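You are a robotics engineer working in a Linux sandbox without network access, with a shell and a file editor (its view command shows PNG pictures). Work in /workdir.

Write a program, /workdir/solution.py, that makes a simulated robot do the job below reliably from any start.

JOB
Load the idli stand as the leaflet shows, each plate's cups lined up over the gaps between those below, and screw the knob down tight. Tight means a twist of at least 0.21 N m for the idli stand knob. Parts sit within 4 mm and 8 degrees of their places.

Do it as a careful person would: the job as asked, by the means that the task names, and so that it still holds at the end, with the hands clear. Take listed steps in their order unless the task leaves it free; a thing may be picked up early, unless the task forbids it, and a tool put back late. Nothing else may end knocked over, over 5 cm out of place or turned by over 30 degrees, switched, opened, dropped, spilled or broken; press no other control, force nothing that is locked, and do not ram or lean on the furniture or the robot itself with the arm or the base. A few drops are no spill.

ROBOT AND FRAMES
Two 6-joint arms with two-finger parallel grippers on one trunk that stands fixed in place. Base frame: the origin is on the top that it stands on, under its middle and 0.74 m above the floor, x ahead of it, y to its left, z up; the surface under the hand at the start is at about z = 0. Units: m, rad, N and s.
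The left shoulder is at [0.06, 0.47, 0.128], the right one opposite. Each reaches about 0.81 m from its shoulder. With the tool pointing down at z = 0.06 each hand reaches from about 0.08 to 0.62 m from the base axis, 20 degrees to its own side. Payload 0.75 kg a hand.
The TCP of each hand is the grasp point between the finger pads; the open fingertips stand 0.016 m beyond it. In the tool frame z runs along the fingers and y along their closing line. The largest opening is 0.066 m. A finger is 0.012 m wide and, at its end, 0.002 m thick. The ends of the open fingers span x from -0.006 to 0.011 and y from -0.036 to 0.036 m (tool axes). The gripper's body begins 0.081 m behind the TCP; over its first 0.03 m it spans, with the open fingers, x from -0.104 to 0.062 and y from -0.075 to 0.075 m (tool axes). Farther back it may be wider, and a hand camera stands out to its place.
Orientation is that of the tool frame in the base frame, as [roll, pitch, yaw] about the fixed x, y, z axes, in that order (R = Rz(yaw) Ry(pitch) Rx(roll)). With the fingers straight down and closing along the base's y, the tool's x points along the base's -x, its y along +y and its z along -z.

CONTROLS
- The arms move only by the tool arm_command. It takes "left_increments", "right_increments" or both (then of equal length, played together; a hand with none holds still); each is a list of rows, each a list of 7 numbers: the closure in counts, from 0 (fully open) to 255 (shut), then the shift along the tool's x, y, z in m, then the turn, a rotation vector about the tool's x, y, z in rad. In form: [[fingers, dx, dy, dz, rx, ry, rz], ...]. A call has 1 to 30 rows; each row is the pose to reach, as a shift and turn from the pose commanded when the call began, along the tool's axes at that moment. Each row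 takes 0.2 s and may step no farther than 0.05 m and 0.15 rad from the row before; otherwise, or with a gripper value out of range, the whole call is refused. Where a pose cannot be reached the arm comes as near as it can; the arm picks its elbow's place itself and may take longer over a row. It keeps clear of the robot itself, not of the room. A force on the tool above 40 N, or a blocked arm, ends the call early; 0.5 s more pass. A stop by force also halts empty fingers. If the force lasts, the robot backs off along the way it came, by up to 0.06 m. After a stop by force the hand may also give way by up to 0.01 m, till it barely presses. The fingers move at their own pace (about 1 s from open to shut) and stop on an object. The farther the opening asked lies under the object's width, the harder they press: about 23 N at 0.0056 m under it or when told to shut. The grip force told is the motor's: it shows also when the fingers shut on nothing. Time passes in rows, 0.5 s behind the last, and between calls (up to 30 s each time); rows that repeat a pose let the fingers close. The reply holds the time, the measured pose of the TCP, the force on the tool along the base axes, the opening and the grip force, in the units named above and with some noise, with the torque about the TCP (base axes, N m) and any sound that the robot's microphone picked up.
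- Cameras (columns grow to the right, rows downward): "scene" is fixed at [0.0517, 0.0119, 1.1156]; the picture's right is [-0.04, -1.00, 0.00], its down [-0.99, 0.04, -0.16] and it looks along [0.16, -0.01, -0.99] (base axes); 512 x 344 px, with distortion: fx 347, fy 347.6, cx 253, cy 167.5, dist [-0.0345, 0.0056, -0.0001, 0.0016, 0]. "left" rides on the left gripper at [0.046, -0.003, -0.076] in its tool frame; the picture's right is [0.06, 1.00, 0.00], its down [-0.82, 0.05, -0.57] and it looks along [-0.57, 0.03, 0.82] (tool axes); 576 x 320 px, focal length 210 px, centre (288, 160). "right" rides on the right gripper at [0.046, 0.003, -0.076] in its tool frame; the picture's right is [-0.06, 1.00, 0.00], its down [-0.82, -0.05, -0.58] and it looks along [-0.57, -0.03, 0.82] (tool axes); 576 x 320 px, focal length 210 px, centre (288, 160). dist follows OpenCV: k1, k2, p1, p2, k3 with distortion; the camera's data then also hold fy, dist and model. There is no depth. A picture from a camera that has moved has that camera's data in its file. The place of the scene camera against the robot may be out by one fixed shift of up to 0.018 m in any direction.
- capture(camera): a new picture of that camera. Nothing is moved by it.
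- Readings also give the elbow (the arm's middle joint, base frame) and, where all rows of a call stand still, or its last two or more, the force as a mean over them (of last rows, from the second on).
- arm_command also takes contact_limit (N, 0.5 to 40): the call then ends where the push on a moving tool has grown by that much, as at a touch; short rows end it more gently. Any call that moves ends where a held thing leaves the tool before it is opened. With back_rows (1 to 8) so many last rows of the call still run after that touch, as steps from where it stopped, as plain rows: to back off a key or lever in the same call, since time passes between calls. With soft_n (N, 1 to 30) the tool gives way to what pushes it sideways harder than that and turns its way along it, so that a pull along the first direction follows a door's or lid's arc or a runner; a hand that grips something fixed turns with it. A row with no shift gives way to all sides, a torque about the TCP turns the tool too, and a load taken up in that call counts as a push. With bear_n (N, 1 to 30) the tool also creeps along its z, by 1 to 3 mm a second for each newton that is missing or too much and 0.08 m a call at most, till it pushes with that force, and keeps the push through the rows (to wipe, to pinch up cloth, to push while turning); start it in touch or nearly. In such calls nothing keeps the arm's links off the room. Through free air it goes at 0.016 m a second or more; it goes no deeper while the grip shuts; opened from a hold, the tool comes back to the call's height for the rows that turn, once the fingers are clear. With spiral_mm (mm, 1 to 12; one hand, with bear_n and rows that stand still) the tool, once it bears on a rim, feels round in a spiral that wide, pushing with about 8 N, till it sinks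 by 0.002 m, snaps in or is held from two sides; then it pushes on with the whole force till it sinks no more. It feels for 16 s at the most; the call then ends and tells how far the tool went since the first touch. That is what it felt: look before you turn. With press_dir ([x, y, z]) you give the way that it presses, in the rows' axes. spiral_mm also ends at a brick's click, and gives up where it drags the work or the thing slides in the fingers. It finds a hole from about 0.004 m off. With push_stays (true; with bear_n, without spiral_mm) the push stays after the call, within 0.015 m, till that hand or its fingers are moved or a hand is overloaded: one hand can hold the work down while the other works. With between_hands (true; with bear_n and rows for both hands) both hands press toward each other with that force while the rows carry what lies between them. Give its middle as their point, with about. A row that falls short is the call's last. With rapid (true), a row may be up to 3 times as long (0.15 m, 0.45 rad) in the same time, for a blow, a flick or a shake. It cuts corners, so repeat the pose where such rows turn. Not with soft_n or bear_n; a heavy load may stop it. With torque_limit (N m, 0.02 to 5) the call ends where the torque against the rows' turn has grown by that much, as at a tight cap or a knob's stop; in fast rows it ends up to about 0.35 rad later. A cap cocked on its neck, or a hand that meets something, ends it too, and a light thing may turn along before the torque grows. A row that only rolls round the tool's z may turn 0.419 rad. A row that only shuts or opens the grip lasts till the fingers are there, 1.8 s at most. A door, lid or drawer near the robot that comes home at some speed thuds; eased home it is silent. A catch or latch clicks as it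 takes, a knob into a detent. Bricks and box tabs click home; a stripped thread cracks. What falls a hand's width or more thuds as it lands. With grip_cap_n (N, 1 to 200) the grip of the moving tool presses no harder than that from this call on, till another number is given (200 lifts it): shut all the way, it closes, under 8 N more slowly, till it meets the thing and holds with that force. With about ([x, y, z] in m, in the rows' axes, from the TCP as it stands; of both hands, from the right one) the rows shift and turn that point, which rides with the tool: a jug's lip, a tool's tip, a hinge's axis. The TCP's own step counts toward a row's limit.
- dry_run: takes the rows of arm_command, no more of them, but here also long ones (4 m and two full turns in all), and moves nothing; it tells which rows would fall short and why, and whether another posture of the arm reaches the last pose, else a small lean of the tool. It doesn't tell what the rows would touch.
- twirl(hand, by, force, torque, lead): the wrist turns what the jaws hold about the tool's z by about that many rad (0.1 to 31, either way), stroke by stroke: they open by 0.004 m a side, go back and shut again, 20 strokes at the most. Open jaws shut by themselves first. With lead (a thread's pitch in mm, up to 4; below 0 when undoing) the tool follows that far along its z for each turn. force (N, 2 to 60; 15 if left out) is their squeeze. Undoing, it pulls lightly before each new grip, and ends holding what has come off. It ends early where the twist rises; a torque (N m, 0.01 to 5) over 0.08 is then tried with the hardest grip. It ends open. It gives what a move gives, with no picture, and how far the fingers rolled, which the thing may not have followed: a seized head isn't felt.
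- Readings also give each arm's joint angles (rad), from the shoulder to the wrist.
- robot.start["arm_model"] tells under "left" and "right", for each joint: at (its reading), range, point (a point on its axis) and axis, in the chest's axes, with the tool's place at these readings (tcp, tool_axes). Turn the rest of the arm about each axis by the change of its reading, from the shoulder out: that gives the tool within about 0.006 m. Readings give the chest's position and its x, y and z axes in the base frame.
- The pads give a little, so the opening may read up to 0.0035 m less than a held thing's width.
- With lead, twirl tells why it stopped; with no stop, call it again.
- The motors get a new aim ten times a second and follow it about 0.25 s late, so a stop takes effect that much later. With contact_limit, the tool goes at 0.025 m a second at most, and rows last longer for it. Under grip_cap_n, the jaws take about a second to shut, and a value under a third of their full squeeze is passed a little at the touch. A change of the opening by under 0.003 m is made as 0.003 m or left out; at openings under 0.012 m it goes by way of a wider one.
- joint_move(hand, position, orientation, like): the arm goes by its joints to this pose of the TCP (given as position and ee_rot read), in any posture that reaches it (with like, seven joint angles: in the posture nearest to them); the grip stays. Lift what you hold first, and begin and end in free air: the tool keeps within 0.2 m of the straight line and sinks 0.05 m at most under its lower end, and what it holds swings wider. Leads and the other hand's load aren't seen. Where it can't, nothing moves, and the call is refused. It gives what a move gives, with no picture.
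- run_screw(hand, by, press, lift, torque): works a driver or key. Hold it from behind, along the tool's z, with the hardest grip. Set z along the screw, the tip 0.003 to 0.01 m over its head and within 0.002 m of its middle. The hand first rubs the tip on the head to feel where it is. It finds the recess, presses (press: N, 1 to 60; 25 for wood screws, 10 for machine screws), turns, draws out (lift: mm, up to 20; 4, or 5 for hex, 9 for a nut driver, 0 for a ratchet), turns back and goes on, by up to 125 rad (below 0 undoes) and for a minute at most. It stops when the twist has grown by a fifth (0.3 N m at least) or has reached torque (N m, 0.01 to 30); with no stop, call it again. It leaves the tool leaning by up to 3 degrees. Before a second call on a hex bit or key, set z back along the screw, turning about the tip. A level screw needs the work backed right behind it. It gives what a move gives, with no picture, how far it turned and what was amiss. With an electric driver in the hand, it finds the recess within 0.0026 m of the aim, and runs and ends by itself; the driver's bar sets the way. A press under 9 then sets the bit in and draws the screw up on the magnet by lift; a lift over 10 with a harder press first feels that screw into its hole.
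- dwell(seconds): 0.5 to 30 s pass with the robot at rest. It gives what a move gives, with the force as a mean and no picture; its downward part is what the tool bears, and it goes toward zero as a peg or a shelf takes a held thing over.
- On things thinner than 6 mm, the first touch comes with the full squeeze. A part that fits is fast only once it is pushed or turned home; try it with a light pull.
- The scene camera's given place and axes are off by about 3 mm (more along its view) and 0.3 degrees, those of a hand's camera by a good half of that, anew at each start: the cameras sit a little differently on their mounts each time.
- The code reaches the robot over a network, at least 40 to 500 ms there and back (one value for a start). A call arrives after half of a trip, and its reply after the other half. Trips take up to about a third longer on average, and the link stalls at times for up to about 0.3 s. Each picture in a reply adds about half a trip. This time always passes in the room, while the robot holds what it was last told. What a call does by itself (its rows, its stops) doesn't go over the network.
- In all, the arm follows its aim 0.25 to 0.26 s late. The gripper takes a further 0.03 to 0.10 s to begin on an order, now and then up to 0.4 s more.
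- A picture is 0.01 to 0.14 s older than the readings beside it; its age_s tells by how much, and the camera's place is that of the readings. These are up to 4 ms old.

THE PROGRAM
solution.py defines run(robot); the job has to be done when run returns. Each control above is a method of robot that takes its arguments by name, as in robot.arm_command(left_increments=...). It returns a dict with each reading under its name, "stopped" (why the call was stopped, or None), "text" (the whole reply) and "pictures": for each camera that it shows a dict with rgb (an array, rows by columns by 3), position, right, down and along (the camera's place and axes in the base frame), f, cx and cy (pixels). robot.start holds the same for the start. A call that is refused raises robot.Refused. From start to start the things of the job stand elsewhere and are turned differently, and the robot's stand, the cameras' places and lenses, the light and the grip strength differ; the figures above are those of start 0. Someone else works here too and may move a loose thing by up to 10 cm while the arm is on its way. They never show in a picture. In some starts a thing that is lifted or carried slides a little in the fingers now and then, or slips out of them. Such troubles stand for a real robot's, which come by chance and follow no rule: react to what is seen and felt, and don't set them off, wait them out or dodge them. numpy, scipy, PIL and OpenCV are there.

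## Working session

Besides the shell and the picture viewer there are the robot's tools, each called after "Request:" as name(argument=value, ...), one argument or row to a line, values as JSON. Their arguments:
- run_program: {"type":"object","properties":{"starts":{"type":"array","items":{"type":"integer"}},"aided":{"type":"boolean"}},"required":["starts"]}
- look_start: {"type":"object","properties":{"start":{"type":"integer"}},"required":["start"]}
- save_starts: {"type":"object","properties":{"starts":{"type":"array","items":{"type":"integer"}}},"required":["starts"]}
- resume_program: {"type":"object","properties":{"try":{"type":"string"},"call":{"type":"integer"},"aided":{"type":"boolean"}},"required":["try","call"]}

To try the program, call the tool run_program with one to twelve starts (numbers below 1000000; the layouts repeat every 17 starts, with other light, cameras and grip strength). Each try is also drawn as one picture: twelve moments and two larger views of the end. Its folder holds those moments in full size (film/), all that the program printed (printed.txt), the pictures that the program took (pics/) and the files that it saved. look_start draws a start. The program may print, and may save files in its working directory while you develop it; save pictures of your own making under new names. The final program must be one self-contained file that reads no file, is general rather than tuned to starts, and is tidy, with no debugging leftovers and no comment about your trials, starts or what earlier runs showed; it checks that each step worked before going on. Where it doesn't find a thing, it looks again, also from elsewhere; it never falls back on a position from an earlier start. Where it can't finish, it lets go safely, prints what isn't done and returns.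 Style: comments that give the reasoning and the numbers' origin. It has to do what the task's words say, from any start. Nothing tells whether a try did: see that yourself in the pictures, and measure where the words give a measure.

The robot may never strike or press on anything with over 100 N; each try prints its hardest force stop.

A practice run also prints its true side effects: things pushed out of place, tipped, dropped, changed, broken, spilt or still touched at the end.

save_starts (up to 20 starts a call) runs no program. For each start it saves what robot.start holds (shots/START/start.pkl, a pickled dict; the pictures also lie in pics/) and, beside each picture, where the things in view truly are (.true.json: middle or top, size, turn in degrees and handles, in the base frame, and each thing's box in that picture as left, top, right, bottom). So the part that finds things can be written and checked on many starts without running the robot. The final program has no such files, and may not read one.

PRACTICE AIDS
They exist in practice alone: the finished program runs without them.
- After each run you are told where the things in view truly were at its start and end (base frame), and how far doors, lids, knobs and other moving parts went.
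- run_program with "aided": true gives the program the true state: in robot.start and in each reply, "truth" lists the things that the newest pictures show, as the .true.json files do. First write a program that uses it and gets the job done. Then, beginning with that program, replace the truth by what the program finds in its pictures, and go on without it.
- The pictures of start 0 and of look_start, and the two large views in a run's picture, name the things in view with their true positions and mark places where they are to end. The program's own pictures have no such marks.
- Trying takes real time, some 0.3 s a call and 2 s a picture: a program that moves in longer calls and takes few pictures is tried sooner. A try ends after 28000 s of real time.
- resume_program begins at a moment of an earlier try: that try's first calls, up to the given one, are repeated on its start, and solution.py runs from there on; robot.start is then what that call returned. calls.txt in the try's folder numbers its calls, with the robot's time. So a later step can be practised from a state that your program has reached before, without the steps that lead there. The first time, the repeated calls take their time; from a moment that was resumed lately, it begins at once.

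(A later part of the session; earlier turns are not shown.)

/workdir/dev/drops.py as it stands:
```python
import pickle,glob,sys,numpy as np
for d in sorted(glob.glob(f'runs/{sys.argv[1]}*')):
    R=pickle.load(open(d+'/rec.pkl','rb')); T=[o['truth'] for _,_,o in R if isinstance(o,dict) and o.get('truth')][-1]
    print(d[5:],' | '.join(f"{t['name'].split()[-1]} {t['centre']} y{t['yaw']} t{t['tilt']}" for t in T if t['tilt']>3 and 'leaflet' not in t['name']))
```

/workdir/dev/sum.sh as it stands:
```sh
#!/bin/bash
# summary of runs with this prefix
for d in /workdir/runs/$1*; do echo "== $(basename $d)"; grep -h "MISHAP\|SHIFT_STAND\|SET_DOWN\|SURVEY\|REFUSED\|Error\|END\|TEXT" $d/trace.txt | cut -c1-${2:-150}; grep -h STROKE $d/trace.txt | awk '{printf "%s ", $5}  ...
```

Request:
run_program(
  starts=[28,29,33,34,35,36,37,39,41,43,44,45],
  aided=true,
)

```text
start 28: the program ran to its end; ended at 1578 s after 842 calls; force stops 0; side effects: none; picture: runs/026_start28/film.png
truly, at the start (base frame, m): idli stand middle [0.313, -0.067, 0.081], turned -88.0 degrees; plate spacer middle [0.113, -0.152, 0.009], turned -160.0 degrees; filled idli plate middle [0.384, 0.113, 0.014], turned -90.0 degrees; plate spacer middle [0.153, 0.001, 0.009], turned 37.0 degrees; filled idli plate middle [0.359, -0.247, 0.014], turned -97.0 degrees; plate spacer middle [0.258, 0.068, 0.009], turned -159.0 degrees; filled idli plate middle [0.381, 0.348, 0.014], turned -135.0 degrees; plate spacer middle [0.101, -0.34, 0.009], turned -166.0 degrees; filled idli plate middle [0.273, -0.395, 0.014], turned -87.0 degrees; locking collar middle [0.189, 0.071, 0.005], turned -158.0 degrees; idli stand knob middle [0.135, -0.055, 0.013], turned -76.0 degrees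; idli stand leaflet middle [0.614, -0.048, 0.133], turned -91.0 degrees
truly, at the end (base frame, m): idli stand middle [0.314, -0.074, 0.081], turned -94.0 degrees; filled idli plate middle [0.315, -0.074, 0.062], turned -51.0 degrees; filled idli plate middle [0.315, -0.074, 0.03], turned 174.0 degrees; filled idli plate middle [0.314, -0.075, 0.126], turned 128.0 degrees; filled idli plate middle [0.313, -0.074, 0.094], turned 174.0 degrees; locking collar middle [0.314, -0.075, 0.144], turned -151.0 degrees; idli stand knob middle [0.314, -0.074, 0.162], turned 132.0 degrees
Trying again: the fingers did not get round the spacer.
The stand is loaded and the knob is tight.
calls 842 t 1577.8 level 10 tight True

start 29: the program ran to its end; ended at 1132 s after 806 calls; force stops 0; side effects: none; picture: runs/026_start29/film.png
truly, at the start (base frame, m): idli stand middle [0.32, -0.059, 0.081], turned -89.0 degrees; plate spacer middle [0.15, -0.059, 0.009], turned -93.0 degrees; filled idli plate middle [0.382, 0.145, 0.014], turned -82.0 degrees; plate spacer middle [0.392, -0.424, 0.009], turned -46.0 degrees; filled idli plate middle [0.4, -0.245, 0.014], turned -104.0 degrees; plate spacer middle [0.268, -0.191, 0.009], turned -157.0 degrees; filled idli plate middle [0.207, 0.312, 0.014], turned -80.0 degrees; plate spacer middle [0.151, -0.117, 0.009], turned -168.0 degrees; filled idli plate middle [0.273, -0.426, 0.014], turned -91.0 degrees; locking collar middle [0.231, 0.099, 0.005], turned -111.0 degrees; idli stand knob middle [0.184, -0.003, 0.013], turned -83.0 degrees; idli stand leaflet middle [0.609, -0.06, 0.133], turned -90.0 degrees
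truly, at the end (base frame, m): idli stand middle [0.319, -0.061, 0.081], turned -95.0 degrees; filled idli plate middle [0.32, -0.062, 0.062], turned -143.0 degrees; filled idli plate middle [0.319, -0.061, 0.03], turned 173.0 degrees; filled idli plate middle [0.319, -0.061, 0.126], turned 36.0 degrees; filled idli plate middle [0.319, -0.061, 0.094], turned 171.0 degrees; locking collar middle [0.319, -0.061, 0.144], turned -149.0 degrees; idli stand knob middle [0.319, -0.061, 0.162], turned -122.0 degrees
Trying again: the left arm stopped: stopped in row 5 (left hand): the held thing left the tool; the commanded pose is now the measured one.
The stand is loaded and the knob is tight.
calls 806 t 1131.7 level 10 tight True

start 33: the program ran to its end; ended at 402 s after 211 calls; force stops 0; side effects: id knob is still touched; picture: runs/026_start33/film.png
truly, at the start (base frame, m): idli stand middle [0.322, -0.003, 0.081], turned -99.0 degrees; plate spacer middle [0.242, 0.121, 0.009], turned 31.0 degrees; filled idli plate middle [0.4, 0.189, 0.014], turned -87.0 degrees; plate spacer middle [0.2, 0.18, 0.009], turned 110.0 degrees; filled idli plate middle [0.382, -0.206, 0.014], turned -106.0 degrees; plate spacer middle [0.445, -0.053, 0.009], turned 11.0 degrees; filled idli plate middle [0.22, 0.333, 0.014], turned -67.0 degrees; plate spacer middle [0.183, 0.092, 0.009], turned -110.0 degrees; filled idli plate middle [0.173, -0.296, 0.014], turned -98.0 degrees; locking collar middle [0.154, -0.057, 0.005], turned 0.0 degrees; idli stand knob middle [0.205, -0.143, 0.013], turned -94.0 degrees; idli stand leaflet middle [0.609, -0.01, 0.133], turned -90.0 degrees
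truly, at the end (base frame, m): idli stand middle [0.304, -0.035, 0.081], turned -100.0 degrees; plate spacer middle [0.242, 0.121, 0.009], turned 31.0 degrees; filled idli plate middle [0.4, 0.189, 0.014], turned -87.0 degrees; plate spacer middle [0.2, 0.18, 0.009], turned 110.0 degrees; filled idli plate middle [0.382, -0.206, 0.014], turned -106.0 degrees; plate spacer middle [0.445, -0.053, 0.009], turned 11.0 degrees; filled idli plate middle [0.22, 0.333, 0.014], turned -67.0 degrees; plate spacer middle [0.183, 0.092, 0.009], turned -110.0 degrees; filled idli plate middle [0.173, -0.296, 0.014], turned -98.0 degrees; locking collar middle [0.154, -0.057, 0.005], turned 0.0 degrees; idli stand knob middle [0.159, -0.152, 0.194], turned 148.0 degrees
Trying again: the knob is not where it was seen.
Trying again: the knob is not where it was seen.
Trying again: the knob is not where it was seen.
Trying again: the right arm stopped: it fell short.
Trying again: the right arm stopped: it fell short.
Trying again: the right arm stopped: it fell short.
Trying again: the right arm stopped: it fell short.
Trying again: the right arm stopped: it fell short.
Trying again: the right arm stopped: it fell short.
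Trying again: the right arm stopped: it fell short.
Trying again: the right arm stopped: it fell short.
Trying again: the right arm stopped: it fell short.
Trying again: the right arm stopped: it fell short.
Trying again: the right arm stopped: it fell short.
Trying again: the right arm stopped: it fell short.
While withdrawing: the right arm stopped: it fell short.
While withdrawing: the right arm stopped: it fell short.
While withdrawing: the right arm stopped: it fell short.
Not done: the hands could not be brought to rest.
Not done: spacer 1 is not on the stand; plate 1 is not on the stand; spacer 2 is not on the stand; plate 2 is not on the stand; spacer 3 is not on the stand; plate 3 is not on the stand; spacer 4 is not on the stand; plate 4 is not on the stand; collar 1 is not on the stand; knob 1 is not on the stand; the knob is not screwed tight.
calls 211 t 401.7 level 0 tight False

start 34: the program ran to its end; ended at 1310 s after 787 calls; force stops 0; side effects: none; picture: runs/026_start34/film.png
truly, at the start (base frame, m): idli stand middle [0.309, 0.042, 0.081], turned -92.0 degrees; plate spacer middle [0.467, 0.034, 0.009], turned 110.0 degrees; filled idli plate middle [0.359, 0.229, 0.014], turned -92.0 degrees; plate spacer middle [0.161, 0.188, 0.009], turned 74.0 degrees; filled idli plate middle [0.379, -0.136, 0.014], turned -8.0 degrees; plate spacer middle [0.237, 0.14, 0.009], turned 112.0 degrees; filled idli plate middle [0.363, 0.477, 0.014], turned -77.0 degrees; plate spacer middle [0.22, -0.12, 0.009], turned -22.0 degrees; filled idli plate middle [0.149, -0.296, 0.014], turned 160.0 degrees; locking collar middle [0.41, 0.097, 0.005], turned 117.0 degrees; idli stand knob middle [0.142, 0.049, 0.013], turned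 -66.0 degrees; idli stand leaflet middle [0.61, 0.047, 0.133], turned -91.0 degrees
truly, at the end (base frame, m): idli stand middle [0.312, 0.043, 0.081], turned -93.0 degrees; filled idli plate middle [0.312, 0.044, 0.062], turned -137.0 degrees; filled idli plate middle [0.311, 0.043, 0.03], turned 89.0 degrees; filled idli plate middle [0.313, 0.044, 0.126], turned -138.0 degrees; filled idli plate middle [0.312, 0.044, 0.094], turned -3.0 degrees; locking collar middle [0.313, 0.043, 0.144], turned 132.0 degrees; idli stand knob middle [0.312, 0.043, 0.162], turned 83.0 degrees
The stand is loaded and the knob is tight.
calls 787 t 1310.0 level 10 tight True

start 35: the program ran to its end; ended at 1393 s after 866 calls; force stops 0; side effects: none; picture: runs/026_start35/film.png
truly, at the start (base frame, m): idli stand middle [0.3, -0.008, 0.081], turned 86.0 degrees; plate spacer middle [0.083, 0.046, 0.009], turned 63.0 degrees; filled idli plate middle [0.4, 0.175, 0.014], turned -82.0 degrees; plate spacer middle [0.42, 0.051, 0.009], turned -44.0 degrees; filled idli plate middle [0.391, -0.19, 0.014], turned -95.0 degrees; plate spacer middle [0.184, 0.069, 0.009], turned 136.0 degrees; filled idli plate middle [0.329, 0.359, 0.014], turned -64.0 degrees; plate spacer middle [0.249, -0.183, 0.009], turned -116.0 degrees; filled idli plate middle [0.322, -0.392, 0.014], turned -92.0 degrees; locking collar middle [0.251, 0.168, 0.005], turned 126.0 degrees; idli stand knob middle [0.197, -0.009, 0.013], turned -118.0 degrees; idli stand leaflet middle [0.615, 0.086, 0.133], turned -91.0 degrees
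truly, at the end (base frame, m): idli stand middle [0.303, -0.033, 0.081], turned 85.0 degrees; filled idli plate middle [0.304, -0.033, 0.062], turned -49.0 degrees; filled idli plate middle [0.303, -0.034, 0.03], turned 177.0 degrees; filled idli plate middle [0.304, -0.033, 0.126], turned -50.0 degrees; filled idli plate middle [0.304, -0.033, 0.094], turned -4.0 degrees; locking collar middle [0.303, -0.032, 0.144], turned 153.0 degrees; idli stand knob middle [0.303, -0.033, 0.162], turned -22.0 degrees
The stand is loaded and the knob is tight.
calls 866 t 1393.0 level 10 tight True

start 36: the program ran to its end; ended at 1419 s after 937 calls; force stops 1, the hardest at 53 N; side effects: none; picture: runs/026_start36/film.png
truly, at the start (base frame, m): idli stand middle [0.31, -0.01, 0.081], turned -90.0 degrees; plate spacer middle [0.199, 0.023, 0.009], turned 95.0 degrees; filled idli plate middle [0.381, 0.185, 0.014], turned -105.0 degrees; plate spacer middle [0.265, -0.096, 0.009], turned 121.0 degrees; filled idli plate middle [0.37, -0.219, 0.014], turned -99.0 degrees; plate spacer middle [0.113, 0.024, 0.009], turned 18.0 degrees; filled idli plate middle [0.267, 0.433, 0.014], turned 161.0 degrees; plate spacer middle [0.208, -0.189, 0.009], turned 169.0 degrees; filled idli plate middle [0.292, -0.442, 0.014], turned 8.0 degrees; locking collar middle [0.221, 0.086, 0.005], turned 85.0 degrees; idli stand knob middle [0.174, -0.052, 0.013], turned -86.0 degrees; idli stand leaflet middle [0.609, -0.01, 0.133], turned -90.0 degrees
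truly, at the end (base frame, m): idli stand middle [0.356, -0.06, 0.081], turned -92.0 degrees; filled idli plate middle [0.355, -0.061, 0.062], turned -47.0 degrees; filled idli plate middle [0.355, -0.06, 0.03], turned 179.0 degrees; filled idli plate middle [0.355, -0.06, 0.126], turned -137.0 degrees; filled idli plate middle [0.355, -0.06, 0.094], turned 177.0 degrees; locking collar middle [0.355, -0.061, 0.144], turned 90.0 degrees; idli stand knob middle [0.356, -0.06, 0.162], turned -125.0 degrees
Trying again: the right arm stopped: stopped in row 8 (right hand): the force on the tool passed its limit at 53 N (the readings are from after the stop); the commanded pose is now the measured one.
The stand is loaded and the knob is tight.
calls 937 t 1419.3 level 10 tight True

start 37: the program ran to its end; ended at 2669 s after 1028 calls; force stops 0; side effects: none; picture: runs/026_start37/film.png
truly, at the start (base frame, m): idli stand middle [0.26, -0.068, 0.081], turned -90.0 degrees; plate spacer middle [0.049, -0.078, 0.009], turned 60.0 degrees; filled idli plate middle [0.353, 0.103, 0.014], turned -93.0 degrees; plate spacer middle [0.081, -0.009, 0.009], turned 179.0 degrees; filled idli plate middle [0.349, -0.269, 0.014], turned -97.0 degrees; plate spacer middle [0.133, -0.021, 0.009], turned 76.0 degrees; filled idli plate middle [0.3, 0.324, 0.014], turned -58.0 degrees; plate spacer middle [0.093, -0.222, 0.009], turned 91.0 degrees; filled idli plate middle [0.271, -0.512, 0.014], turned -11.0 degrees; locking collar middle [0.108, -0.125, 0.005], turned 11.0 degrees; idli stand knob middle [0.214, -0.224, 0.013], turned -79.0 degrees; idli stand leaflet middle [0.568, -0.072, 0.133], turned -90.0 degrees
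truly, at the end (base frame, m): idli stand middle [0.26, -0.068, 0.081], turned -90.0 degrees; filled idli plate middle [0.259, -0.068, 0.031], turned -180.0 degrees; plate spacer middle [0.123, -0.136, 0.009], turned 20.0 degrees; filled idli plate middle [0.259, -0.067, 0.063], turned -45.0 degrees; filled idli plate middle [0.259, -0.069, 0.095], turned 180.0 degrees; filled idli plate middle [0.271, -0.512, 0.014], turned -11.0 degrees; locking collar middle [0.101, -0.151, 0.005], turned -19.0 degrees; idli stand knob middle [0.214, -0.224, 0.013], turned -79.0 degrees
Trying again: the left arm stopped: stopped in row 10 (left hand): the held thing left the tool; the commanded pose is now the measured one.
Trying again: no spacer was found.
Trying again: no spacer was found.
Trying again: no spacer was found.
Trying again: no spacer was found.
Trying again: no spacer was found.
Trying again: no spacer was found.
Trying again: no spacer was found.
Trying again: no spacer was found.
Trying again: no spacer was found.
Trying again: no spacer was found.
Not done: spacer 4 is not on the stand; plate 4 is not on the stand; collar 1 is not on the stand; knob 1 is not on the stand; the knob is not screwed tight.
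calls 1028 t 2669.2 level 6 tight False

start 39: the program ran to its end; ended at 1365 s after 897 calls; force stops 0; side effects: none; picture: runs/026_start39/film.png
truly, at the start (base frame, m): idli stand middle [0.248, 0.034, 0.081], turned -93.0 degrees; plate spacer middle [0.37, 0.045, 0.009], turned -161.0 degrees; filled idli plate middle [0.358, 0.27, 0.014], turned -98.0 degrees; plate spacer middle [0.144, 0.05, 0.009], turned -139.0 degrees; filled idli plate middle [0.34, -0.154, 0.014], turned -104.0 degrees; plate spacer middle [0.405, 0.12, 0.009], turned -44.0 degrees; filled idli plate middle [0.189, 0.308, 0.014], turned -95.0 degrees; plate spacer middle [0.109, -0.25, 0.009], turned 115.0 degrees; filled idli plate middle [0.234, -0.321, 0.014], turned -93.0 degrees; locking collar middle [0.122, 0.156, 0.005], turned -118.0 degrees; idli stand knob middle [0.141, -0.018, 0.013], turned -73.0 degrees; idli stand leaflet middle [0.568, 0.015, 0.133], turned -89.0 degrees
truly, at the end (base frame, m): idli stand middle [0.244, 0.048, 0.081], turned -97.0 degrees; filled idli plate middle [0.244, 0.048, 0.062], turned -140.0 degrees; filled idli plate middle [0.243, 0.047, 0.03], turned -5.0 degrees; filled idli plate middle [0.244, 0.048, 0.094], turned -5.0 degrees; filled idli plate middle [0.243, 0.047, 0.126], turned 40.0 degrees; locking collar middle [0.244, 0.047, 0.144], turned -125.0 degrees; idli stand knob middle [0.244, 0.048, 0.162], turned -12.0 degrees
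The stand is loaded and the knob is tight.
calls 897 t 1364.5 level 10 tight True

start 41: the program ran to its end; ended at 1490 s after 792 calls; force stops 0; side effects: none; picture: runs/026_start41/film.png
truly, at the start (base frame, m): idli stand middle [0.323, -0.01, 0.081], turned -99.0 degrees; plate spacer middle [0.199, 0.067, 0.009], turned 143.0 degrees; filled idli plate middle [0.389, 0.173, 0.014], turned -84.0 degrees; plate spacer middle [0.081, -0.015, 0.009], turned 176.0 degrees; filled idli plate middle [0.4, -0.195, 0.014], turned -104.0 degrees; plate spacer middle [0.104, -0.063, 0.009], turned 119.0 degrees; filled idli plate middle [0.404, 0.402, 0.014], turned -171.0 degrees; plate spacer middle [0.234, -0.231, 0.009], turned 120.0 degrees; filled idli plate middle [0.341, -0.434, 0.014], turned 48.0 degrees; locking collar middle [0.453, -0.024, 0.005], turned -80.0 degrees; idli stand knob middle [0.157, -0.029, 0.013], turned -121.0 degrees; idli stand leaflet middle [0.615, -0.016, 0.133], turned -91.0 degrees
truly, at the end (base frame, m): idli stand middle [0.307, -0.033, 0.081], turned -105.0 degrees; filled idli plate middle [0.308, -0.033, 0.062], turned -47.0 degrees; filled idli plate middle [0.307, -0.034, 0.03], turned -92.0 degrees; filled idli plate middle [0.308, -0.033, 0.126], turned 132.0 degrees; filled idli plate middle [0.307, -0.033, 0.094], turned -2.0 degrees; locking collar middle [0.307, -0.034, 0.144], turned 38.0 degrees; idli stand knob middle [0.307, -0.033, 0.162], turned 111.0 degrees
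The stand is loaded and the knob is tight.
calls 792 t 1489.7 level 10 tight True

start 43: the program ran to its end; ended at 1105 s after 775 calls; force stops 0; side effects: none; picture: runs/026_start43/film.png
truly, at the start (base frame, m): idli stand middle [0.37, 0.023, 0.081], turned -165.0 degrees; plate spacer middle [0.087, 0.125, 0.009], turned 164.0 degrees; filled idli plate middle [0.4, 0.225, 0.014], turned -82.0 degrees; plate spacer middle [0.193, 0.061, 0.009], turned 72.0 degrees; filled idli plate middle [0.34, -0.17, 0.014], turned 163.0 degrees; plate spacer middle [0.237, 0.11, 0.009], turned 142.0 degrees; filled idli plate middle [0.253, 0.405, 0.014], turned -64.0 degrees; plate spacer middle [0.194, -0.066, 0.009], turned 87.0 degrees; filled idli plate middle [0.366, -0.413, 0.014], turned 64.0 degrees; locking collar middle [0.241, 0.064, 0.005], turned 160.0 degrees; idli stand knob middle [0.192, 0.001, 0.013], turned -96.0 degrees; idli stand leaflet middle [0.609, 0.033, 0.133], turned -89.0 degrees
truly, at the end (base frame, m): idli stand middle [0.346, 0.066, 0.081], turned -162.0 degrees; filled idli plate middle [0.345, 0.066, 0.03], turned 3.0 degrees; filled idli plate middle [0.345, 0.066, 0.062], turned -132.0 degrees; filled idli plate middle [0.345, 0.066, 0.094], turned -177.0 degrees; filled idli plate middle [0.346, 0.067, 0.126], turned 48.0 degrees; locking collar middle [0.345, 0.066, 0.144], turned 106.0 degrees; idli stand knob middle [0.346, 0.066, 0.162], turned -51.0 degrees
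Trying again: the left arm stopped: stopped in row 4 (left hand): the held thing left the tool; the commanded pose is now the measured one.
The stand is loaded and the knob is tight.
calls 775 t 1104.5 level 10 tight True

start 44: the program ran to its end; ended at 1129 s after 799 calls; force stops 0; side effects: none; picture: runs/026_start44/film.png
truly, at the start (base frame, m): idli stand middle [0.357, -0.01, 0.081], turned -83.0 degrees; plate spacer middle [0.202, 0.066, 0.009], turned 177.0 degrees; filled idli plate middle [0.4, 0.175, 0.014], turned -82.0 degrees; plate spacer middle [0.252, -0.213, 0.009], turned 160.0 degrees; filled idli plate middle [0.39, -0.191, 0.014], turned -102.0 degrees; plate spacer middle [0.15, -0.095, 0.009], turned -172.0 degrees; filled idli plate middle [0.249, 0.295, 0.014], turned -90.0 degrees; plate spacer middle [0.154, -0.235, 0.009], turned -132.0 degrees; filled idli plate middle [0.327, -0.371, 0.014], turned -121.0 degrees; locking collar middle [0.196, 0.136, 0.005], turned 35.0 degrees; idli stand knob middle [0.237, -0.13, 0.013], turned -71.0 degrees; idli stand leaflet middle [0.615, -0.035, 0.133], turned -90.0 degrees
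truly, at the end (base frame, m): idli stand middle [0.336, -0.039, 0.081], turned -83.0 degrees; filled idli plate middle [0.336, -0.038, 0.062], turned -47.0 degrees; filled idli plate middle [0.336, -0.04, 0.03], turned 178.0 degrees; filled idli plate middle [0.336, -0.038, 0.126], turned -48.0 degrees; filled idli plate middle [0.337, -0.038, 0.094], turned 177.0 degrees; locking collar middle [0.337, -0.038, 0.144], turned 4.0 degrees; idli stand knob middle [0.336, -0.039, 0.162], turned 149.0 degrees
Trying again: the left arm stopped: stopped in row 4 (left hand): the held thing left the tool; the commanded pose is now the measured one.
The stand is loaded and the knob is tight.
calls 799 t 1129.1 level 10 tight True

start 45: the program ran to its end; ended at 1305 s after 780 calls; force stops 0; side effects: none; picture: runs/026_start45/film.png
truly, at the start (base frame, m): idli stand middle [0.313, -0.067, 0.081], turned -88.0 degrees; plate spacer middle [0.113, -0.152, 0.009], turned -160.0 degrees; filled idli plate middle [0.384, 0.113, 0.014], turned -90.0 degrees; plate spacer middle [0.153, 0.001, 0.009], turned 37.0 degrees; filled idli plate middle [0.359, -0.247, 0.014], turned -97.0 degrees; plate spacer middle [0.258, 0.068, 0.009], turned -159.0 degrees; filled idli plate middle [0.381, 0.348, 0.014], turned -135.0 degrees; plate spacer middle [0.101, -0.34, 0.009], turned -166.0 degrees; filled idli plate middle [0.273, -0.395, 0.014], turned -87.0 degrees; locking collar middle [0.189, 0.071, 0.005], turned -158.0 degrees; idli stand knob middle [0.135, -0.055, 0.013], turned -76.0 degrees; idli stand leaflet middle [0.614, -0.048, 0.133], turned -91.0 degrees
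truly, at the end (base frame, m): idli stand middle [0.303, -0.074, 0.081], turned -88.0 degrees; filled idli plate middle [0.302, -0.074, 0.062], turned -45.0 degrees; filled idli plate middle [0.302, -0.073, 0.03], turned -180.0 degrees; filled idli plate middle [0.302, -0.074, 0.126], turned 134.0 degrees; filled idli plate middle [0.303, -0.073, 0.094], turned 179.0 degrees; locking collar middle [0.302, -0.074, 0.144], turned -144.0 degrees; idli stand knob middle [0.303, -0.074, 0.162], turned 139.0 degrees
The stand is loaded and the knob is tight.
calls 780 t 1305.1 level 10 tight True
```

```bash
cd /workdir && cat dev/ctx.sh; dev/sum.sh 026_start33 220 | head -40; grep -n "TAKE\|MISHAP\|SURVEY" runs/026_start33/trace.txt | head -20; python dev/drops.py 026
```

```text
#!/bin/bash
# ctx.sh RUN call before after width
awk -v c=$2 -v b=${3:-8} -v a=${4:-0} '{n=substr($1,2)+0} n>=c-b && n<=c+a' /workdir/runs/$1/trace.txt | grep -v "STATE\|TRUTH\|RECOVER" | cut -c1-${5:-200}
== 026_start33
[2 2] SURVEY 0
[29 61] SHIFT_STAND 0 [308.62 -32.11   0.  ]
[54 104] MISHAP the knob is not where it was seen
[57 110] SURVEY 0
[88 181] MISHAP the knob is not where it was seen
[91 186] SURVEY 0
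[122 260] MISHAP the knob is not where it was seen
[125 265] SURVEY 0
[167 354] SET_DOWN 0 [ 150. -150.    0.]
[169 361] MISHAP the right arm stopped: it fell short
[170 362] SET_DOWN 0 [ 150. -150.    0.]
[172 364] MISHAP the right arm stopped: it fell short
[173 365] SET_DOWN 0 [ 150. -150.    0.]
[175 367] MISHAP the right arm stopped: it fell short
[176 368] SET_DOWN 0 [ 150. -150.    0.]
[178 370] MISHAP the right arm stopped: it fell short
[181 373] MISHAP the right arm stopped: it fell short
[184 376] MISHAP the right arm stopped: it fell short
[187 379] MISHAP the right arm stopped: it fell short
[190 382] MISHAP the right arm stopped: it fell short
[193 384] MISHAP the right arm stopped: it fell short
[196 387] MISHAP the right arm stopped: it fell short
[199 390] MISHAP the right arm stopped: it fell short
[202 393] MISHAP the right arm stopped: it fell short
[205 396] MISHAP the right arm stopped: it fell short
[208 399] MISHAP the right arm stopped: it fell short
[211 402] MISHAP the right arm stopped: it fell short
[211 402] END real 278 cpu 30

1:[2 2] SURVEY 0
32:[29 61] TAKE 0 right stand [326.62  -0.94   0.03] heading 60 lean 32 merit 1.00
56:[50 94] TAKE 0 right knob [ 210.44 -141.04    0.01] heading 128 lean -38 merit 0.98
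61:[54 104] MISHAP the knob is not where it was seen
68:[57 110] SURVEY 0
97:[83 165] TAKE 0 right knob [ 210.48 -140.66    0.  ] heading 165 lean -38 merit 0.98
102:[88 181] MISHAP the knob is not where it was seen
109:[91 186] SURVEY 0
138:[117 243] TAKE 0 right knob [ 210.57 -140.52    0.  ] heading -180 lean -38 merit 0.98
143:[122 260] MISHAP the knob is not where it was seen
150:[125 265] SURVEY 0
179:[152 323] TAKE 0 right knob [ 210.54 -140.54    0.  ] heading -165 lean -38 merit 0.98
196:[169 361] MISHAP the right arm stopped: it fell short
202:[172 364] MISHAP the right arm stopped: it fell short
208:[175 367] MISHAP the right arm stopped: it fell short
214:[178 370] MISHAP the right arm stopped: it fell short
219:[181 373] MISHAP the right arm stopped: it fell short
224:[184 376] MISHAP the right arm stopped: it fell short
229:[187 379] MISHAP the right arm stopped: it fell short
234:[190 382] MISHAP the right arm stopped: it fell short
026_start28 
026_start29 
026_start33 
026_start34 
026_start35 
026_start36 
026_start37 spacer [0.123, -0.136, 0.009] y20.0 t90
026_start39 
026_start41 
026_start43 
026_start44 
026_start45 
```

```bash
cd /workdir && dev/sum.sh 026_start36 220; dev/sum.sh 026_start37 160 | head -20; dev/sum.sh 026_start28 160
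```

```text
== 026_start36
[2 2] SURVEY 0
[29 63] SHIFT_STAND 0 [308.88  24.87   0.  ]
[68 134] SET_DOWN 0 [150. 150.   0.]
[83 171] TEXT arm_command ['stopped in row 8 (right hand): the force on the tool passed its limit at 53 N (the readings are from after the stop); the commanded pose is now the measured one']
[84 172] MISHAP the right arm stopped: stopped in row 8 (right hand): the force on the tool passed its limit at 53 N (the readings are from after the stop); the commanded pose is now the measured one
[87 177] SURVEY 0
[113 235] SHIFT_STAND 0 [358.94 -61.97   0.  ]
[937 1419] END real 1155 cpu 59
0.063 0.083 0.063 0.068 0.067 0.046 0.051 0.064 0.311 [932 1408] STROKE twist 0.311 knob [354.25 -62.11 148.59] yaw 132.5
== 026_start37
[2 2] SURVEY 0
[144 294] TEXT arm_command ['heard: thud', 'stopped in row 10 (left hand): the held thing left the tool; the commanded pose is now the measured one']
[145 295] MISHAP the left arm stopped: stopped in row 10 (left hand): the held thing left the tool; the commanded pose is now the measured one
[148 300] SURVEY 2
[445 899] MISHAP no spacer was found
[447 903] SURVEY 6
[503 1071] MISHAP no spacer was found
[505 1078] SURVEY 6
[561 1247] MISHAP no spacer was found
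[563 1254] SURVEY 6
[619 1421] MISHAP no spacer was found
[621 1429] SURVEY 6
[677 1598] MISHAP no spacer was found
[679 1605] SURVEY 6
[735 1773] MISHAP no spacer was found
[737 1781] SURVEY 6
[793 1950] MISHAP no spacer was found
[795 1957] SURVEY 6
[851 2126] MISHAP no spacer was found
== 026_start28
[2 2] SURVEY 0
[75 207] SET_DOWN 0 [ 150. -300.    0.]
[200 436] MISHAP the fingers did not get round the spacer
[203 443] SURVEY 2
[842 1578] END real 1254 cpu 57
0.059 0.061 0.070 0.066 0.062 0.059 0.072 0.069 0.265 [837 1565] STROKE twist 0.265 knob [313.4  -75.12 148.55] yaw -51.3
```

```bash
cd /workdir && dev/ctx.sh 026_start33 54 6 0 220; dev/ctx.sh 026_start33 172 20 0 220;  echo; dev/ctx.sh 026_start36 84 16 4 220; grep "TRUTH\|STATE" runs/026_start36/trace.txt | head -10 | cut -c1-330; cat dev/ov.py
```

```text
[48 92]  move r [306.9 -33.4 225. ] miss [-0.43  0.03 -3.22] q [ 1.07  0.32  1.35 -0.04  0.94 -0.  ] 
[49 94]  move r [ 266.74 -102.8   221.78] miss [-0.01  2.96  2.58] q [ 1.07  0.07  1.65 -0.04  0.89  0.01] 
[50 94]  look r dtool [ 0.07  0.09 -0.04] seen sp100 sp100 sp100 sp100 pl73 st91 missed 
[50 94] TAKE 0 right knob [ 210.44 -141.04    0.01] heading 128 lean -38 merit 0.98
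[51 101]  move r [ 206.6  -136.04  225.  ] miss [ 0.37  1.14 -1.32] q [ 1.42  0.48  1.17 -0.55  1.99 -0.92] 
[52 104]  move r [ 206.6  -136.04   66.89] miss [-1.31  1.24 -0.77] q [ 1.41  0.63  1.48 -0.5   1.57 -0.69] 
[53 104]  look r dtool [ 0.12  0.11 -0.45] seen co90 pl82 st100 missed kn32
[54 104]  look r dtool [0.01 0.03 0.02] seen co90 pl87 st100 missed kn32
[54 104] MISHAP the knob is not where it was seen
[152 323]  look r dtool [-0.03 -0.02  0.05] seen pl72 st97 missed 
[152 323] TAKE 0 right knob [ 210.54 -140.54    0.  ] heading -165 lean -38 merit 0.98
[154 337]  move r [ 204.45 -142.18  225.  ] miss [-0.57  0.66  1.42] q [ 1.5   0.01  1.74 -0.71  1.26 -1.75] 
[155 340]  move r [ 204.45 -142.18   66.88] miss [-0.63  1.2   3.13] q [ 1.49  0.25  2.06 -0.95  0.87 -1.29] 
[156 340]  look r dtool [-0.06 -0.12  0.01] seen kn38 st96 missed 
[157 341]   step r z 43.9 miss [-0.95  0.48  2.94] [ 0.38 -0.05 -0.43] F [0.6 2.2 6.4] w 46.1 
[158 343]   step r z 33.9 miss [-0.88  0.9   1.11] [0.34 0.   0.46] F [-1.5  2.7  6.5] w 46.1 
[159 343]  look r dtool [-0.02  0.01 -0.05] seen kn53 st100 missed 
[160 344]   step r z 27.9 miss [-0.52  0.72  0.12] [0.29 0.02 0.34] F [-2.5  2.2  6.6] w 46.1 
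[161 345]   step r z 24.4 miss [-0.8  -1.65 -1.73] [-0.31  0.43 -0.14] F [-1.1 -4.3  4.6] w 46.1 
[162 346]   step r z 21.9 miss [-0.5  -0.68 -0.32] [-0.17  0.07 -0.02] F [ 0.8 -1.1  6.3] w 46.1 
[163 348]  fingers r 0.000 w 29.7 f 29.2
[164 349]   step r z 33.4 miss [-0.98  0.56 -0.37] [0.12 0.32 0.38] F [  1.3  -0.5 -11.8] w 29.7 <knob [0.204, -0.143] z0.012 y-94.0 t0>
[165 350]  move r [ 203.94 -142.34   53.43] miss [-0.42  1.01  0.63] q [ 1.49  0.28  2.08 -1.    0.83 -1.23] <knob [0.204, -0.143] z0.033 y-94.0 t0>
[166 350]  look r dtool [ 0.08  0.01 -0.03] seen st100 missed 
[166 350]  grip knob d [-1.44 -0.04 -0.27] [ 0. -0.  0.] support 0.57 n 28 in tool [-9.1  -0.13 20.4 ] axis [ 0.62  0.   -0.79] w 29.7 tilt 0.2 <knob [0.204, -0.142] z0.033 y-94.0 t0>
[167 354]  move r [ 203.61 -141.32  225.  ] miss [-2.28 -1.08 -1.38] q [ 1.5   0.01  1.76 -0.71  1.25 -1.74] <knob [0.202, -0.144] z0.201 y-94.0 t1>
[167 354] SET_DOWN 0 [ 150. -150.    0.]
[169 361] MISHAP the right arm stopped: it fell short
[170 362]  fingers l 0.066 w 65.9 f 0.0
[170 362] SET_DOWN 0 [ 150. -150.    0.]
[172 364] MISHAP the right arm stopped: it fell short

[68 134]  move l [213.8   90.88 225.  ] miss [-1.32  0.82  1.56] q [-1.43  0.07  1.66  0.59  1.04  2.04] <collar [0.219, 0.09] z0.209 y84.0 t1>
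[68 134] SET_DOWN 0 [150. 150.   0.]
[69 138]  move l [140.67 148.55 225.  ] miss [-1.62 -0.13 -1.32] q [-1.69  0.19  1.54  0.63  1.66  1.19] <collar [0.147, 0.153] z0.206 y129.0 t0>
[70 141]  move l [140.67 148.55  45.67] miss [-0.44 -2.65  1.66] q [-1.69  0.44  1.85  0.68  1.19  0.85] <collar [0.148, 0.15] z0.031 y129.0 t1>
[71 141]  look l dtool [0.02 0.27 0.15] seen sp88 missed st0
[71 141]  grip collar d [ 0.01 -0.16 -0.31] [ 0.19 -0.04 -0.  ] support 0.77 n 61 in tool [-2.15  1.24 18.59] axis [ 0.62  0.01 -0.79] w 24.9 tilt 0.5 <collar [0.148, 0.15] z0.03 y129.0 t1>
[72 143]   step l z 31.0 miss [ 0.18 -4.3   0.21] [-0.4   0.19  0.1 ] F [-0.7 -4.4  4.5] w 24.9 <collar [0.149, 0.148] z0.014 y129.0 t1>
[73 144]   step l z 24.0 miss [-0.12 -0.52  1.05] [-0.27  0.2   0.11] F [-0.5 -5.1  4.2] w 24.9 <collar [0.148, 0.152] z0.008 y129.0 t1>
[74 145]   step l z 19.0 miss [-0.07 -0.73  0.25] [-0.34 -0.07 -0.15] F [ 0.2 -4.7  5. ] w 24.9 <collar [0.148, 0.151] z0.002 y129.0 t1>
[75 147]   step l z 16.0 miss [0.13 0.09 0.86] [-0.15  0.1  -0.31] F [-2.7 -4.2  6.7] w 24.9 <collar [0.149, 0.152] z0.0 y129.0 t1>
[76 149]  fingers l 0.042 w 42.9 f 0.1
[77 150]  move l [140.58 148.85  41.82] miss [-1.2   1.23 -2.12] q [-1.69  0.45  1.88  0.69  1.17  0.82] 
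[78 152]  fingers l 0.066 w 66.0 f 0.0
[79 152]  look l dtool [ 0.62 -0.39  0.14] seen sp80 co86(2.2) missed st0
[80 155]  move l [139.29 148.76 225.  ] miss [-0.83  1.21 -0.72] q [-1.69  0.18  1.55  0.62  1.66  1.18] 
[80 155] TAKE 0 right knob [172.62 -52.3    0.02] heading 0 lean -38 merit 0.98
[81 163]  move l [220. 370. 270.] miss [-0.79 -0.22  4.02] q [-0.51 -0.43  1.78 -0.04  1.69  0.82] 
[82 169]  move r [178.92 -52.3  225.  ] miss [ 2.52  1.8  -0.18] q [1.04 0.64 0.89 0.63 1.88 1.23] 
[83 171] TEXT arm_command ['stopped in row 8 (right hand): the force on the tool passed its limit at 53 N (the readings are from after the stop); the commanded pose is now the measured one']
[84 172] MISHAP the right arm stopped: stopped in row 8 (right hand): the force on the tool passed its limit at 53 N (the readings are from after the stop); the commanded pose is now the measured one
[85 173]  fingers l 0.066 w 66.0 f 0.1
[86 174]  fingers r 0.066 w 66.0 f 0.0
[87 177]  move r [182.01 -47.17 225.  ] miss [ 2.07  1.62 -4.8 ] q [1.05 0.62 0.92 0.6  1.81 1.22] 
[87 177] SURVEY 0
[88 183]  move r [ 220. -370.  270.] miss [-1.71 -0.72  3.63] q [ 0.48 -0.42  1.78  0.1   1.67 -0.74] 
[29 63] STATE plate [380.2 183.9  -0. ] 74.9 | plate [266.7 432.7   0. ] 70.7 | plate [ 287.9 -444.1    0. ] 7.2 | plate [ 367.4 -221.8   -0. ] 80.7 | stand [308.9 -11.1   0. ] 0.0 | knob [172.2 -51.7   0. ] 0.0 | collar [220.2  85.8   0. ] 0.0 | spacer [111.6  23.8  -0. ] 0.0 | spacer [198.3  22.6  -0. ] 0.0 | spacer [263.2 -97
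[29 63] TRUTH stand [0.31, -0.01] 0.0 y0.0 t0 | spacer [0.199, 0.023] 0.0 y5.0 t0 | plate [0.381, 0.185] 0.0 y75.0 t0 | spacer [0.265, -0.096] 0.0 y31.0 t0 | plate [0.37, -0.219] 0.0 y81.0 t0 | spacer [0.113, 0.024] 0.0 y18.0 t0 | plate [0.267, 0.433] 0.0 y71.0 t0 | spacer [0.208, -0.189] 0.0 y79.0 t0 | plate [0.292, -0.442] 0.0
[50 97] STATE plate [380.6 184.6   0. ] 74.8 | plate [267.1 433.5   0. ] 70.7 | plate [ 288.3 -444.3    0. ] 7.2 | plate [ 367.7 -222.    -0. ] 80.8 | stand [310.7  23.3   0. ] 90.0 | knob [172.1 -51.9   0. ] 0.0 | collar [220.   85.8  -0. ] 0.0 | spacer [111.5  23.8  -0. ] 0.0 | spacer [198.2  22.7  -0. ] 0.0 | spacer [263.3 -9
[50 97] TRUTH stand [0.341, -0.03] 0.0 y0.0 t0 | spacer [0.199, 0.023] 0.0 y5.0 t0 | plate [0.381, 0.185] 0.0 y75.0 t0 | spacer [0.265, -0.096] 0.0 y31.0 t0 | plate [0.37, -0.219] 0.0 y81.0 t0 | spacer [0.113, 0.024] 0.0 y18.0 t0 | plate [0.267, 0.433] 0.0 y71.0 t0 | spacer [0.208, -0.189] 0.0 y79.0 t0 | plate [0.292, -0.442] 0.
[80 155] STATE plate [381.3 183.9   0. ] 74.7 | plate [268.  432.7   0. ] 70.6 | plate [ 288.2 -444.7    0. ] 7.1 | plate [ 367.8 -222.5   -0. ] 80.7 | stand [311.2  22.8  -0. ] 90.0 | knob [172.6 -52.3   0. ] 0.0 | collar [148.5 151.4   0. ] 44.7 | spacer [112.   23.7  -0. ] 0.0 | spacer [198.6  22.2  -0. ] 0.0 | spacer [263.6 
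[80 155] TRUTH stand [0.341, -0.03] 0.0 y0.0 t0 | spacer [0.199, 0.023] 0.0 y5.0 t0 | plate [0.381, 0.185] 0.0 y75.0 t0 | spacer [0.265, -0.096] 0.0 y31.0 t0 | plate [0.37, -0.219] 0.0 y81.0 t0 | spacer [0.113, 0.024] 0.0 y18.0 t0 | plate [0.267, 0.433] 0.0 y71.0 t0 | spacer [0.208, -0.189] 0.0 y79.0 t0 | plate [0.292, -0.442] 0
[84 172] STATE plate [381.3 183.9   0. ] 74.7 | plate [268.  432.7   0. ] 70.6 | plate [ 288.2 -444.7    0. ] 7.1 | plate [ 367.8 -222.5   -0. ] 80.7 | stand [311.2  22.8  -0. ] 90.0 | knob [172.6 -52.3   0. ] 0.0 | collar [148.5 151.4   0. ] 44.7 | spacer [112.   23.7  -0. ] 0.0 | spacer [198.6  22.2  -0. ] 0.0 | spacer [263.6 
[84 172] TRUTH stand [0.341, -0.029] 0.0 y0.0 t0 | spacer [0.199, 0.023] 0.0 y5.0 t0 | plate [0.381, 0.185] 0.0 y75.0 t0 | spacer [0.265, -0.096] 0.0 y31.0 t0 | plate [0.37, -0.219] 0.0 y81.0 t0 | spacer [0.113, 0.024] 0.0 y18.0 t0 | plate [0.267, 0.433] 0.0 y71.0 t0 | spacer [0.208, -0.189] 0.0 y79.0 t0 | plate [0.292, -0.442] 
[113 235] STATE stand [340.9 -30.8   0. ] 90.0 | plate [381.2 183.5  -0. ] 74.9 | plate [267.9 432.6   0. ] 70.6 | plate [ 288.  -444.7    0. ] 7.0 | plate [ 367.8 -222.6   -0. ] 80.7 | knob [172.5 -52.    0. ] 0.0 | collar [148.6 151.6   0. ] 0.0 | spacer [112.   23.6  -0. ] 0.0 | spacer [ 205.6 -190.3   -0. ] 0.0 | spacer [263
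[113 235] TRUTH stand [0.341, -0.029] 0.0 y0.0 t0 | spacer [0.199, 0.023] 0.0 y5.0 t0 | plate [0.381, 0.185] 0.0 y75.0 t0 | spacer [0.265, -0.096] 0.0 y31.0 t0 | plate [0.37, -0.219] 0.0 y81.0 t0 | spacer [0.113, 0.024] 0.0 y18.0 t0 | plate [0.267, 0.433] 0.0 y71.0 t0 | spacer [0.208, -0.189] 0.0 y79.0 t0 | plate [0.292, -0.442]
import sys,glob,cv2,numpy as np
# ov.py RUN ncols n1 n2 lo-hi ...
run=glob.glob(f'/workdir/runs/{sys.argv[1]}*')[0]; nc=int(sys.argv[2]); W=set()
for a in sys.argv[3:]:
    p=list(map(int,a.split('-'))); W|=set(range(p[0],p[-1]+1))
fs=[f for f in sorted(glob.glob(f'{run}/ov/*.jpg')) if int(f[-8:-4]) in W]
ims=[cv2.imread(f) for f in fs]; sc=min(1,1600/nc/ims[0].shape[1])
ims=[cv2.resize(i,None,fx=sc,fy=sc,interpolation=cv2.INTER_AREA) for i in ims]
while len(ims)%nc: ims.append(ims[0]*0)
cv2.imwrite('/workdir/v/a.png',np.vstack([np.hstack(ims[i:i+nc]) for i in range(0,len(ims),nc)])); print(len(fs))
```

```bash
cd /workdir && dev/ctx.sh 026_start28 200 24 0 200; echo; dev/ctx.sh 026_start37 145 16 0 200
```

```text
[176 387]   step r z 50.3 miss [-0.03  0.51  0.13] [ 0.12  0.08 -0.11] F [-2.7  1.   5.5] w 19.2 <plate [0.313, -0.066] z0.017 y-180.0 t0>
[177 389]  fingers r 0.034 w 34.1 f 0.1
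[178 391]  move r [311.38 -68.28  74.73] miss [-0.59  0.9  -3.2 ] q [ 1.2   0.47  1.66 -0.68  0.66  1.2 ] 
[179 393]  fingers r 0.066 w 66.0 f 0.1
[180 393]  look r dtool [-0.01  0.   -0.01] seen st100 pl*70 missed 
[181 397]  move r [311.69 -66.95 225.  ] miss [-0.61  0.8  -2.02] q [ 1.2   0.32  1.35 -0.49  1.07  0.9 ] 
[182 399]  move r [237.51 -97.57 222.98] miss [ 0.97 -0.96  0.75] q [ 1.36  0.14  1.56 -0.55  1.1   1.07] 
[183 399]  look r dtool [-0.01 -0.03  0.02] seen pl79 st79 pl*69 missed 
[183 399] TAKE 2 left spacer [153.46   0.89  -0.03] heading -112 lean 32 merit 0.98
[184 406]  move r [ 220. -370.  270.] miss [-0.84 -1.53  3.41] q [ 0.53 -0.41  1.77  0.    1.67 -0.8 ] 
[185 412]  move l [154.27   2.85 225.  ] miss [ 0.63 -0.5   1.56] q [-1.21  0.32  1.33 -0.42  1.12  0.95] 
[186 416]  move l [154.27   2.85  65.02] miss [ 0.16 -1.17  0.65] q [-1.21  0.49  1.65 -0.63  0.68  1.27] 
[187 416]  look l dtool [ 0.23  0.27 -0.95] seen sp75 kn52 sp100 sp80 missed 
[188 418]   step l z 42.0 miss [0.03 0.43 0.36] [-0.23 -0.26 -0.12] F [1.1 0.2 5.7] w 33.1 
[189 420]   step l z 32.0 miss [0.66 0.24 0.37] [ 0.04 -0.19  0.17] F [1.2 2.3 4.8] w 33.1 
[190 420]  look l dtool [-0.1  -0.03 -0.19] seen sp86 kn49 sp64 missed 
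[191 422]   step l z 26.0 miss [ 0.07 -0.72  0.79] [-0.18 -0.08 -0.01] F [ 1.8 -2.   6.5] w 33.1 
[192 424]   step l z 22.5 miss [-0.15  0.29  0.14] [-0.11 -0.01  0.11] F [ 2.6 -2.4  5.9] w 33.1 
[193 425]   step l z 20.0 miss [-0.53  0.36 -1.39] [0.16 0.   0.25] F [-0.3  4.6  7. ] w 32.9 
[194 427]   step l z 20.0 miss [-0.41  0.27 -1.4 ] [ 0.02 -0.04  0.14] F [1.  1.4 7.5] w 33.1 
[195 428]   step l z 20.0 miss [-0.41  0.27 -1.4 ] [ 0.02 -0.04  0.14] F [0.4 1.6 6.4] w 32.9 
[196 430]   step l z 20.0 miss [-0.31  0.28 -1.5 ] [ 0.02 -0.04  0.14] F [-0.2 -0.2  6.3] w 32.6 
[197 432]   step l z 20.0 miss [-0.29  0.29 -1.51] [-0.07  0.01  0.08] F [-0.9  0.4  5.7] w 32.6 
[198 433]   step l z 20.0 miss [-0.43  0.45 -1.4 ] [ 0.12 -0.09 -0.09] F [-5.   8.8  4.1] w 33.1 
[199 435]   step l z 20.0 miss [-0.42  0.35 -1.41] [ 0.12  0.03 -0.15] F [-6.4 10.4  3.9] w 32.9 
[200 436]   step l z 20.0 miss [-0.02  0.46 -1.41] [0.16 0.11 0.07] F [ 3.5 -7.3 -5.4] w 33.1 
[200 436] MISHAP the fingers did not get round the spacer

[129 263]  look l dtool [-0.    0.02 -0.  ] seen kn78 co100 pl85 sp100 st89 pl*92 missed 
[129 263] TAKE 2 left spacer [ 81.35 -12.22   0.  ] heading -172 lean 32 merit 0.50
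[131 272]  move l [ 83.45 -11.95 225.  ] miss [ 1.89  0.27 -1.57] q [-1.32  0.66  0.84 -0.49  1.71  1.67] 
[132 275]  move l [ 83.45 -11.95  65.05] miss [ 2.15 -0.79 -1.27] q [-1.32  0.75  1.22 -0.51  1.3   1.93] 
[133 275]  look l dtool [0.14 0.1  0.09] seen co100 sp78 sp95 missed 
[134 278]   step l z 42.1 miss [ 1.37 -0.03  0.3 ] [-0.16 -0.31  0.28] F [ 1.7 -4.7  5.3] w 33.0 
[135 280]   step l z 32.1 miss [ 0.96 -0.28 -0.63] [-0.11 -0.35  0.04] F [ 3.  -3.3  5.1] w 33.0 
[136 280]  look l dtool [0.03 0.06 0.07] seen co78 sp83 missed 
[137 282]   step l z 26.0 miss [-0.39  0.02 -0.46] [ 0.21  0.17 -0.08] F [ 0.7 -2.4  6.1] w 33.0 
[138 283]   step l z 22.5 miss [-0.25 -0.21  0.21] [ 0.21  0.16 -0.06] F [ 1.3 -3.2  5.9] w 33.0 
[139 285]   step l z 20.0 miss [ 0.44 -0.26 -1.08] [-0.2  -0.18  0.2 ] F [ 2.4 -6.5  4.1] w 33.0 
[140 287]  fingers l 0.000 w 17.7 f 23.0
[141 288]   step l z 30.7 miss [ 0.31  1.53 -4.98] [ 0.49 -0.26 -0.04] F [ 0.5  0.1 -8.9] w 17.7 <spacer [0.081, -0.008] z0.007 y179.0 t0>
[142 290]  move l [ 83.63 -12.05  50.68] miss [ 0.49  0.55 -4.93] q [-1.32  0.78  1.24 -0.51  1.26  1.95] <spacer [0.081, -0.009] z0.027 y179.0 t0>
[143 290]  look l dtool [0.02 0.03 0.02] seen co96 missed 
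[143 290]  grip spacer d [ 1.9   0.5  -1.04] [ 0.01 -0.15  0.  ] support 0.94 n 51 in tool [10.11 -0.48 16.95] axis [-0.53  0.   -0.85] w 17.7 tilt 0.6 <spacer [0.081, -0.009] z0.027 y179.0 t0>
[144 294] TEXT arm_command ['heard: thud', 'stopped in row 10 (left hand): the held thing left the tool; the commanded pose is now the measured one']
[145 295] MISHAP the left arm stopped: stopped in row 10 (left hand): the held thing left the tool; the commanded pose is now the measured one
```

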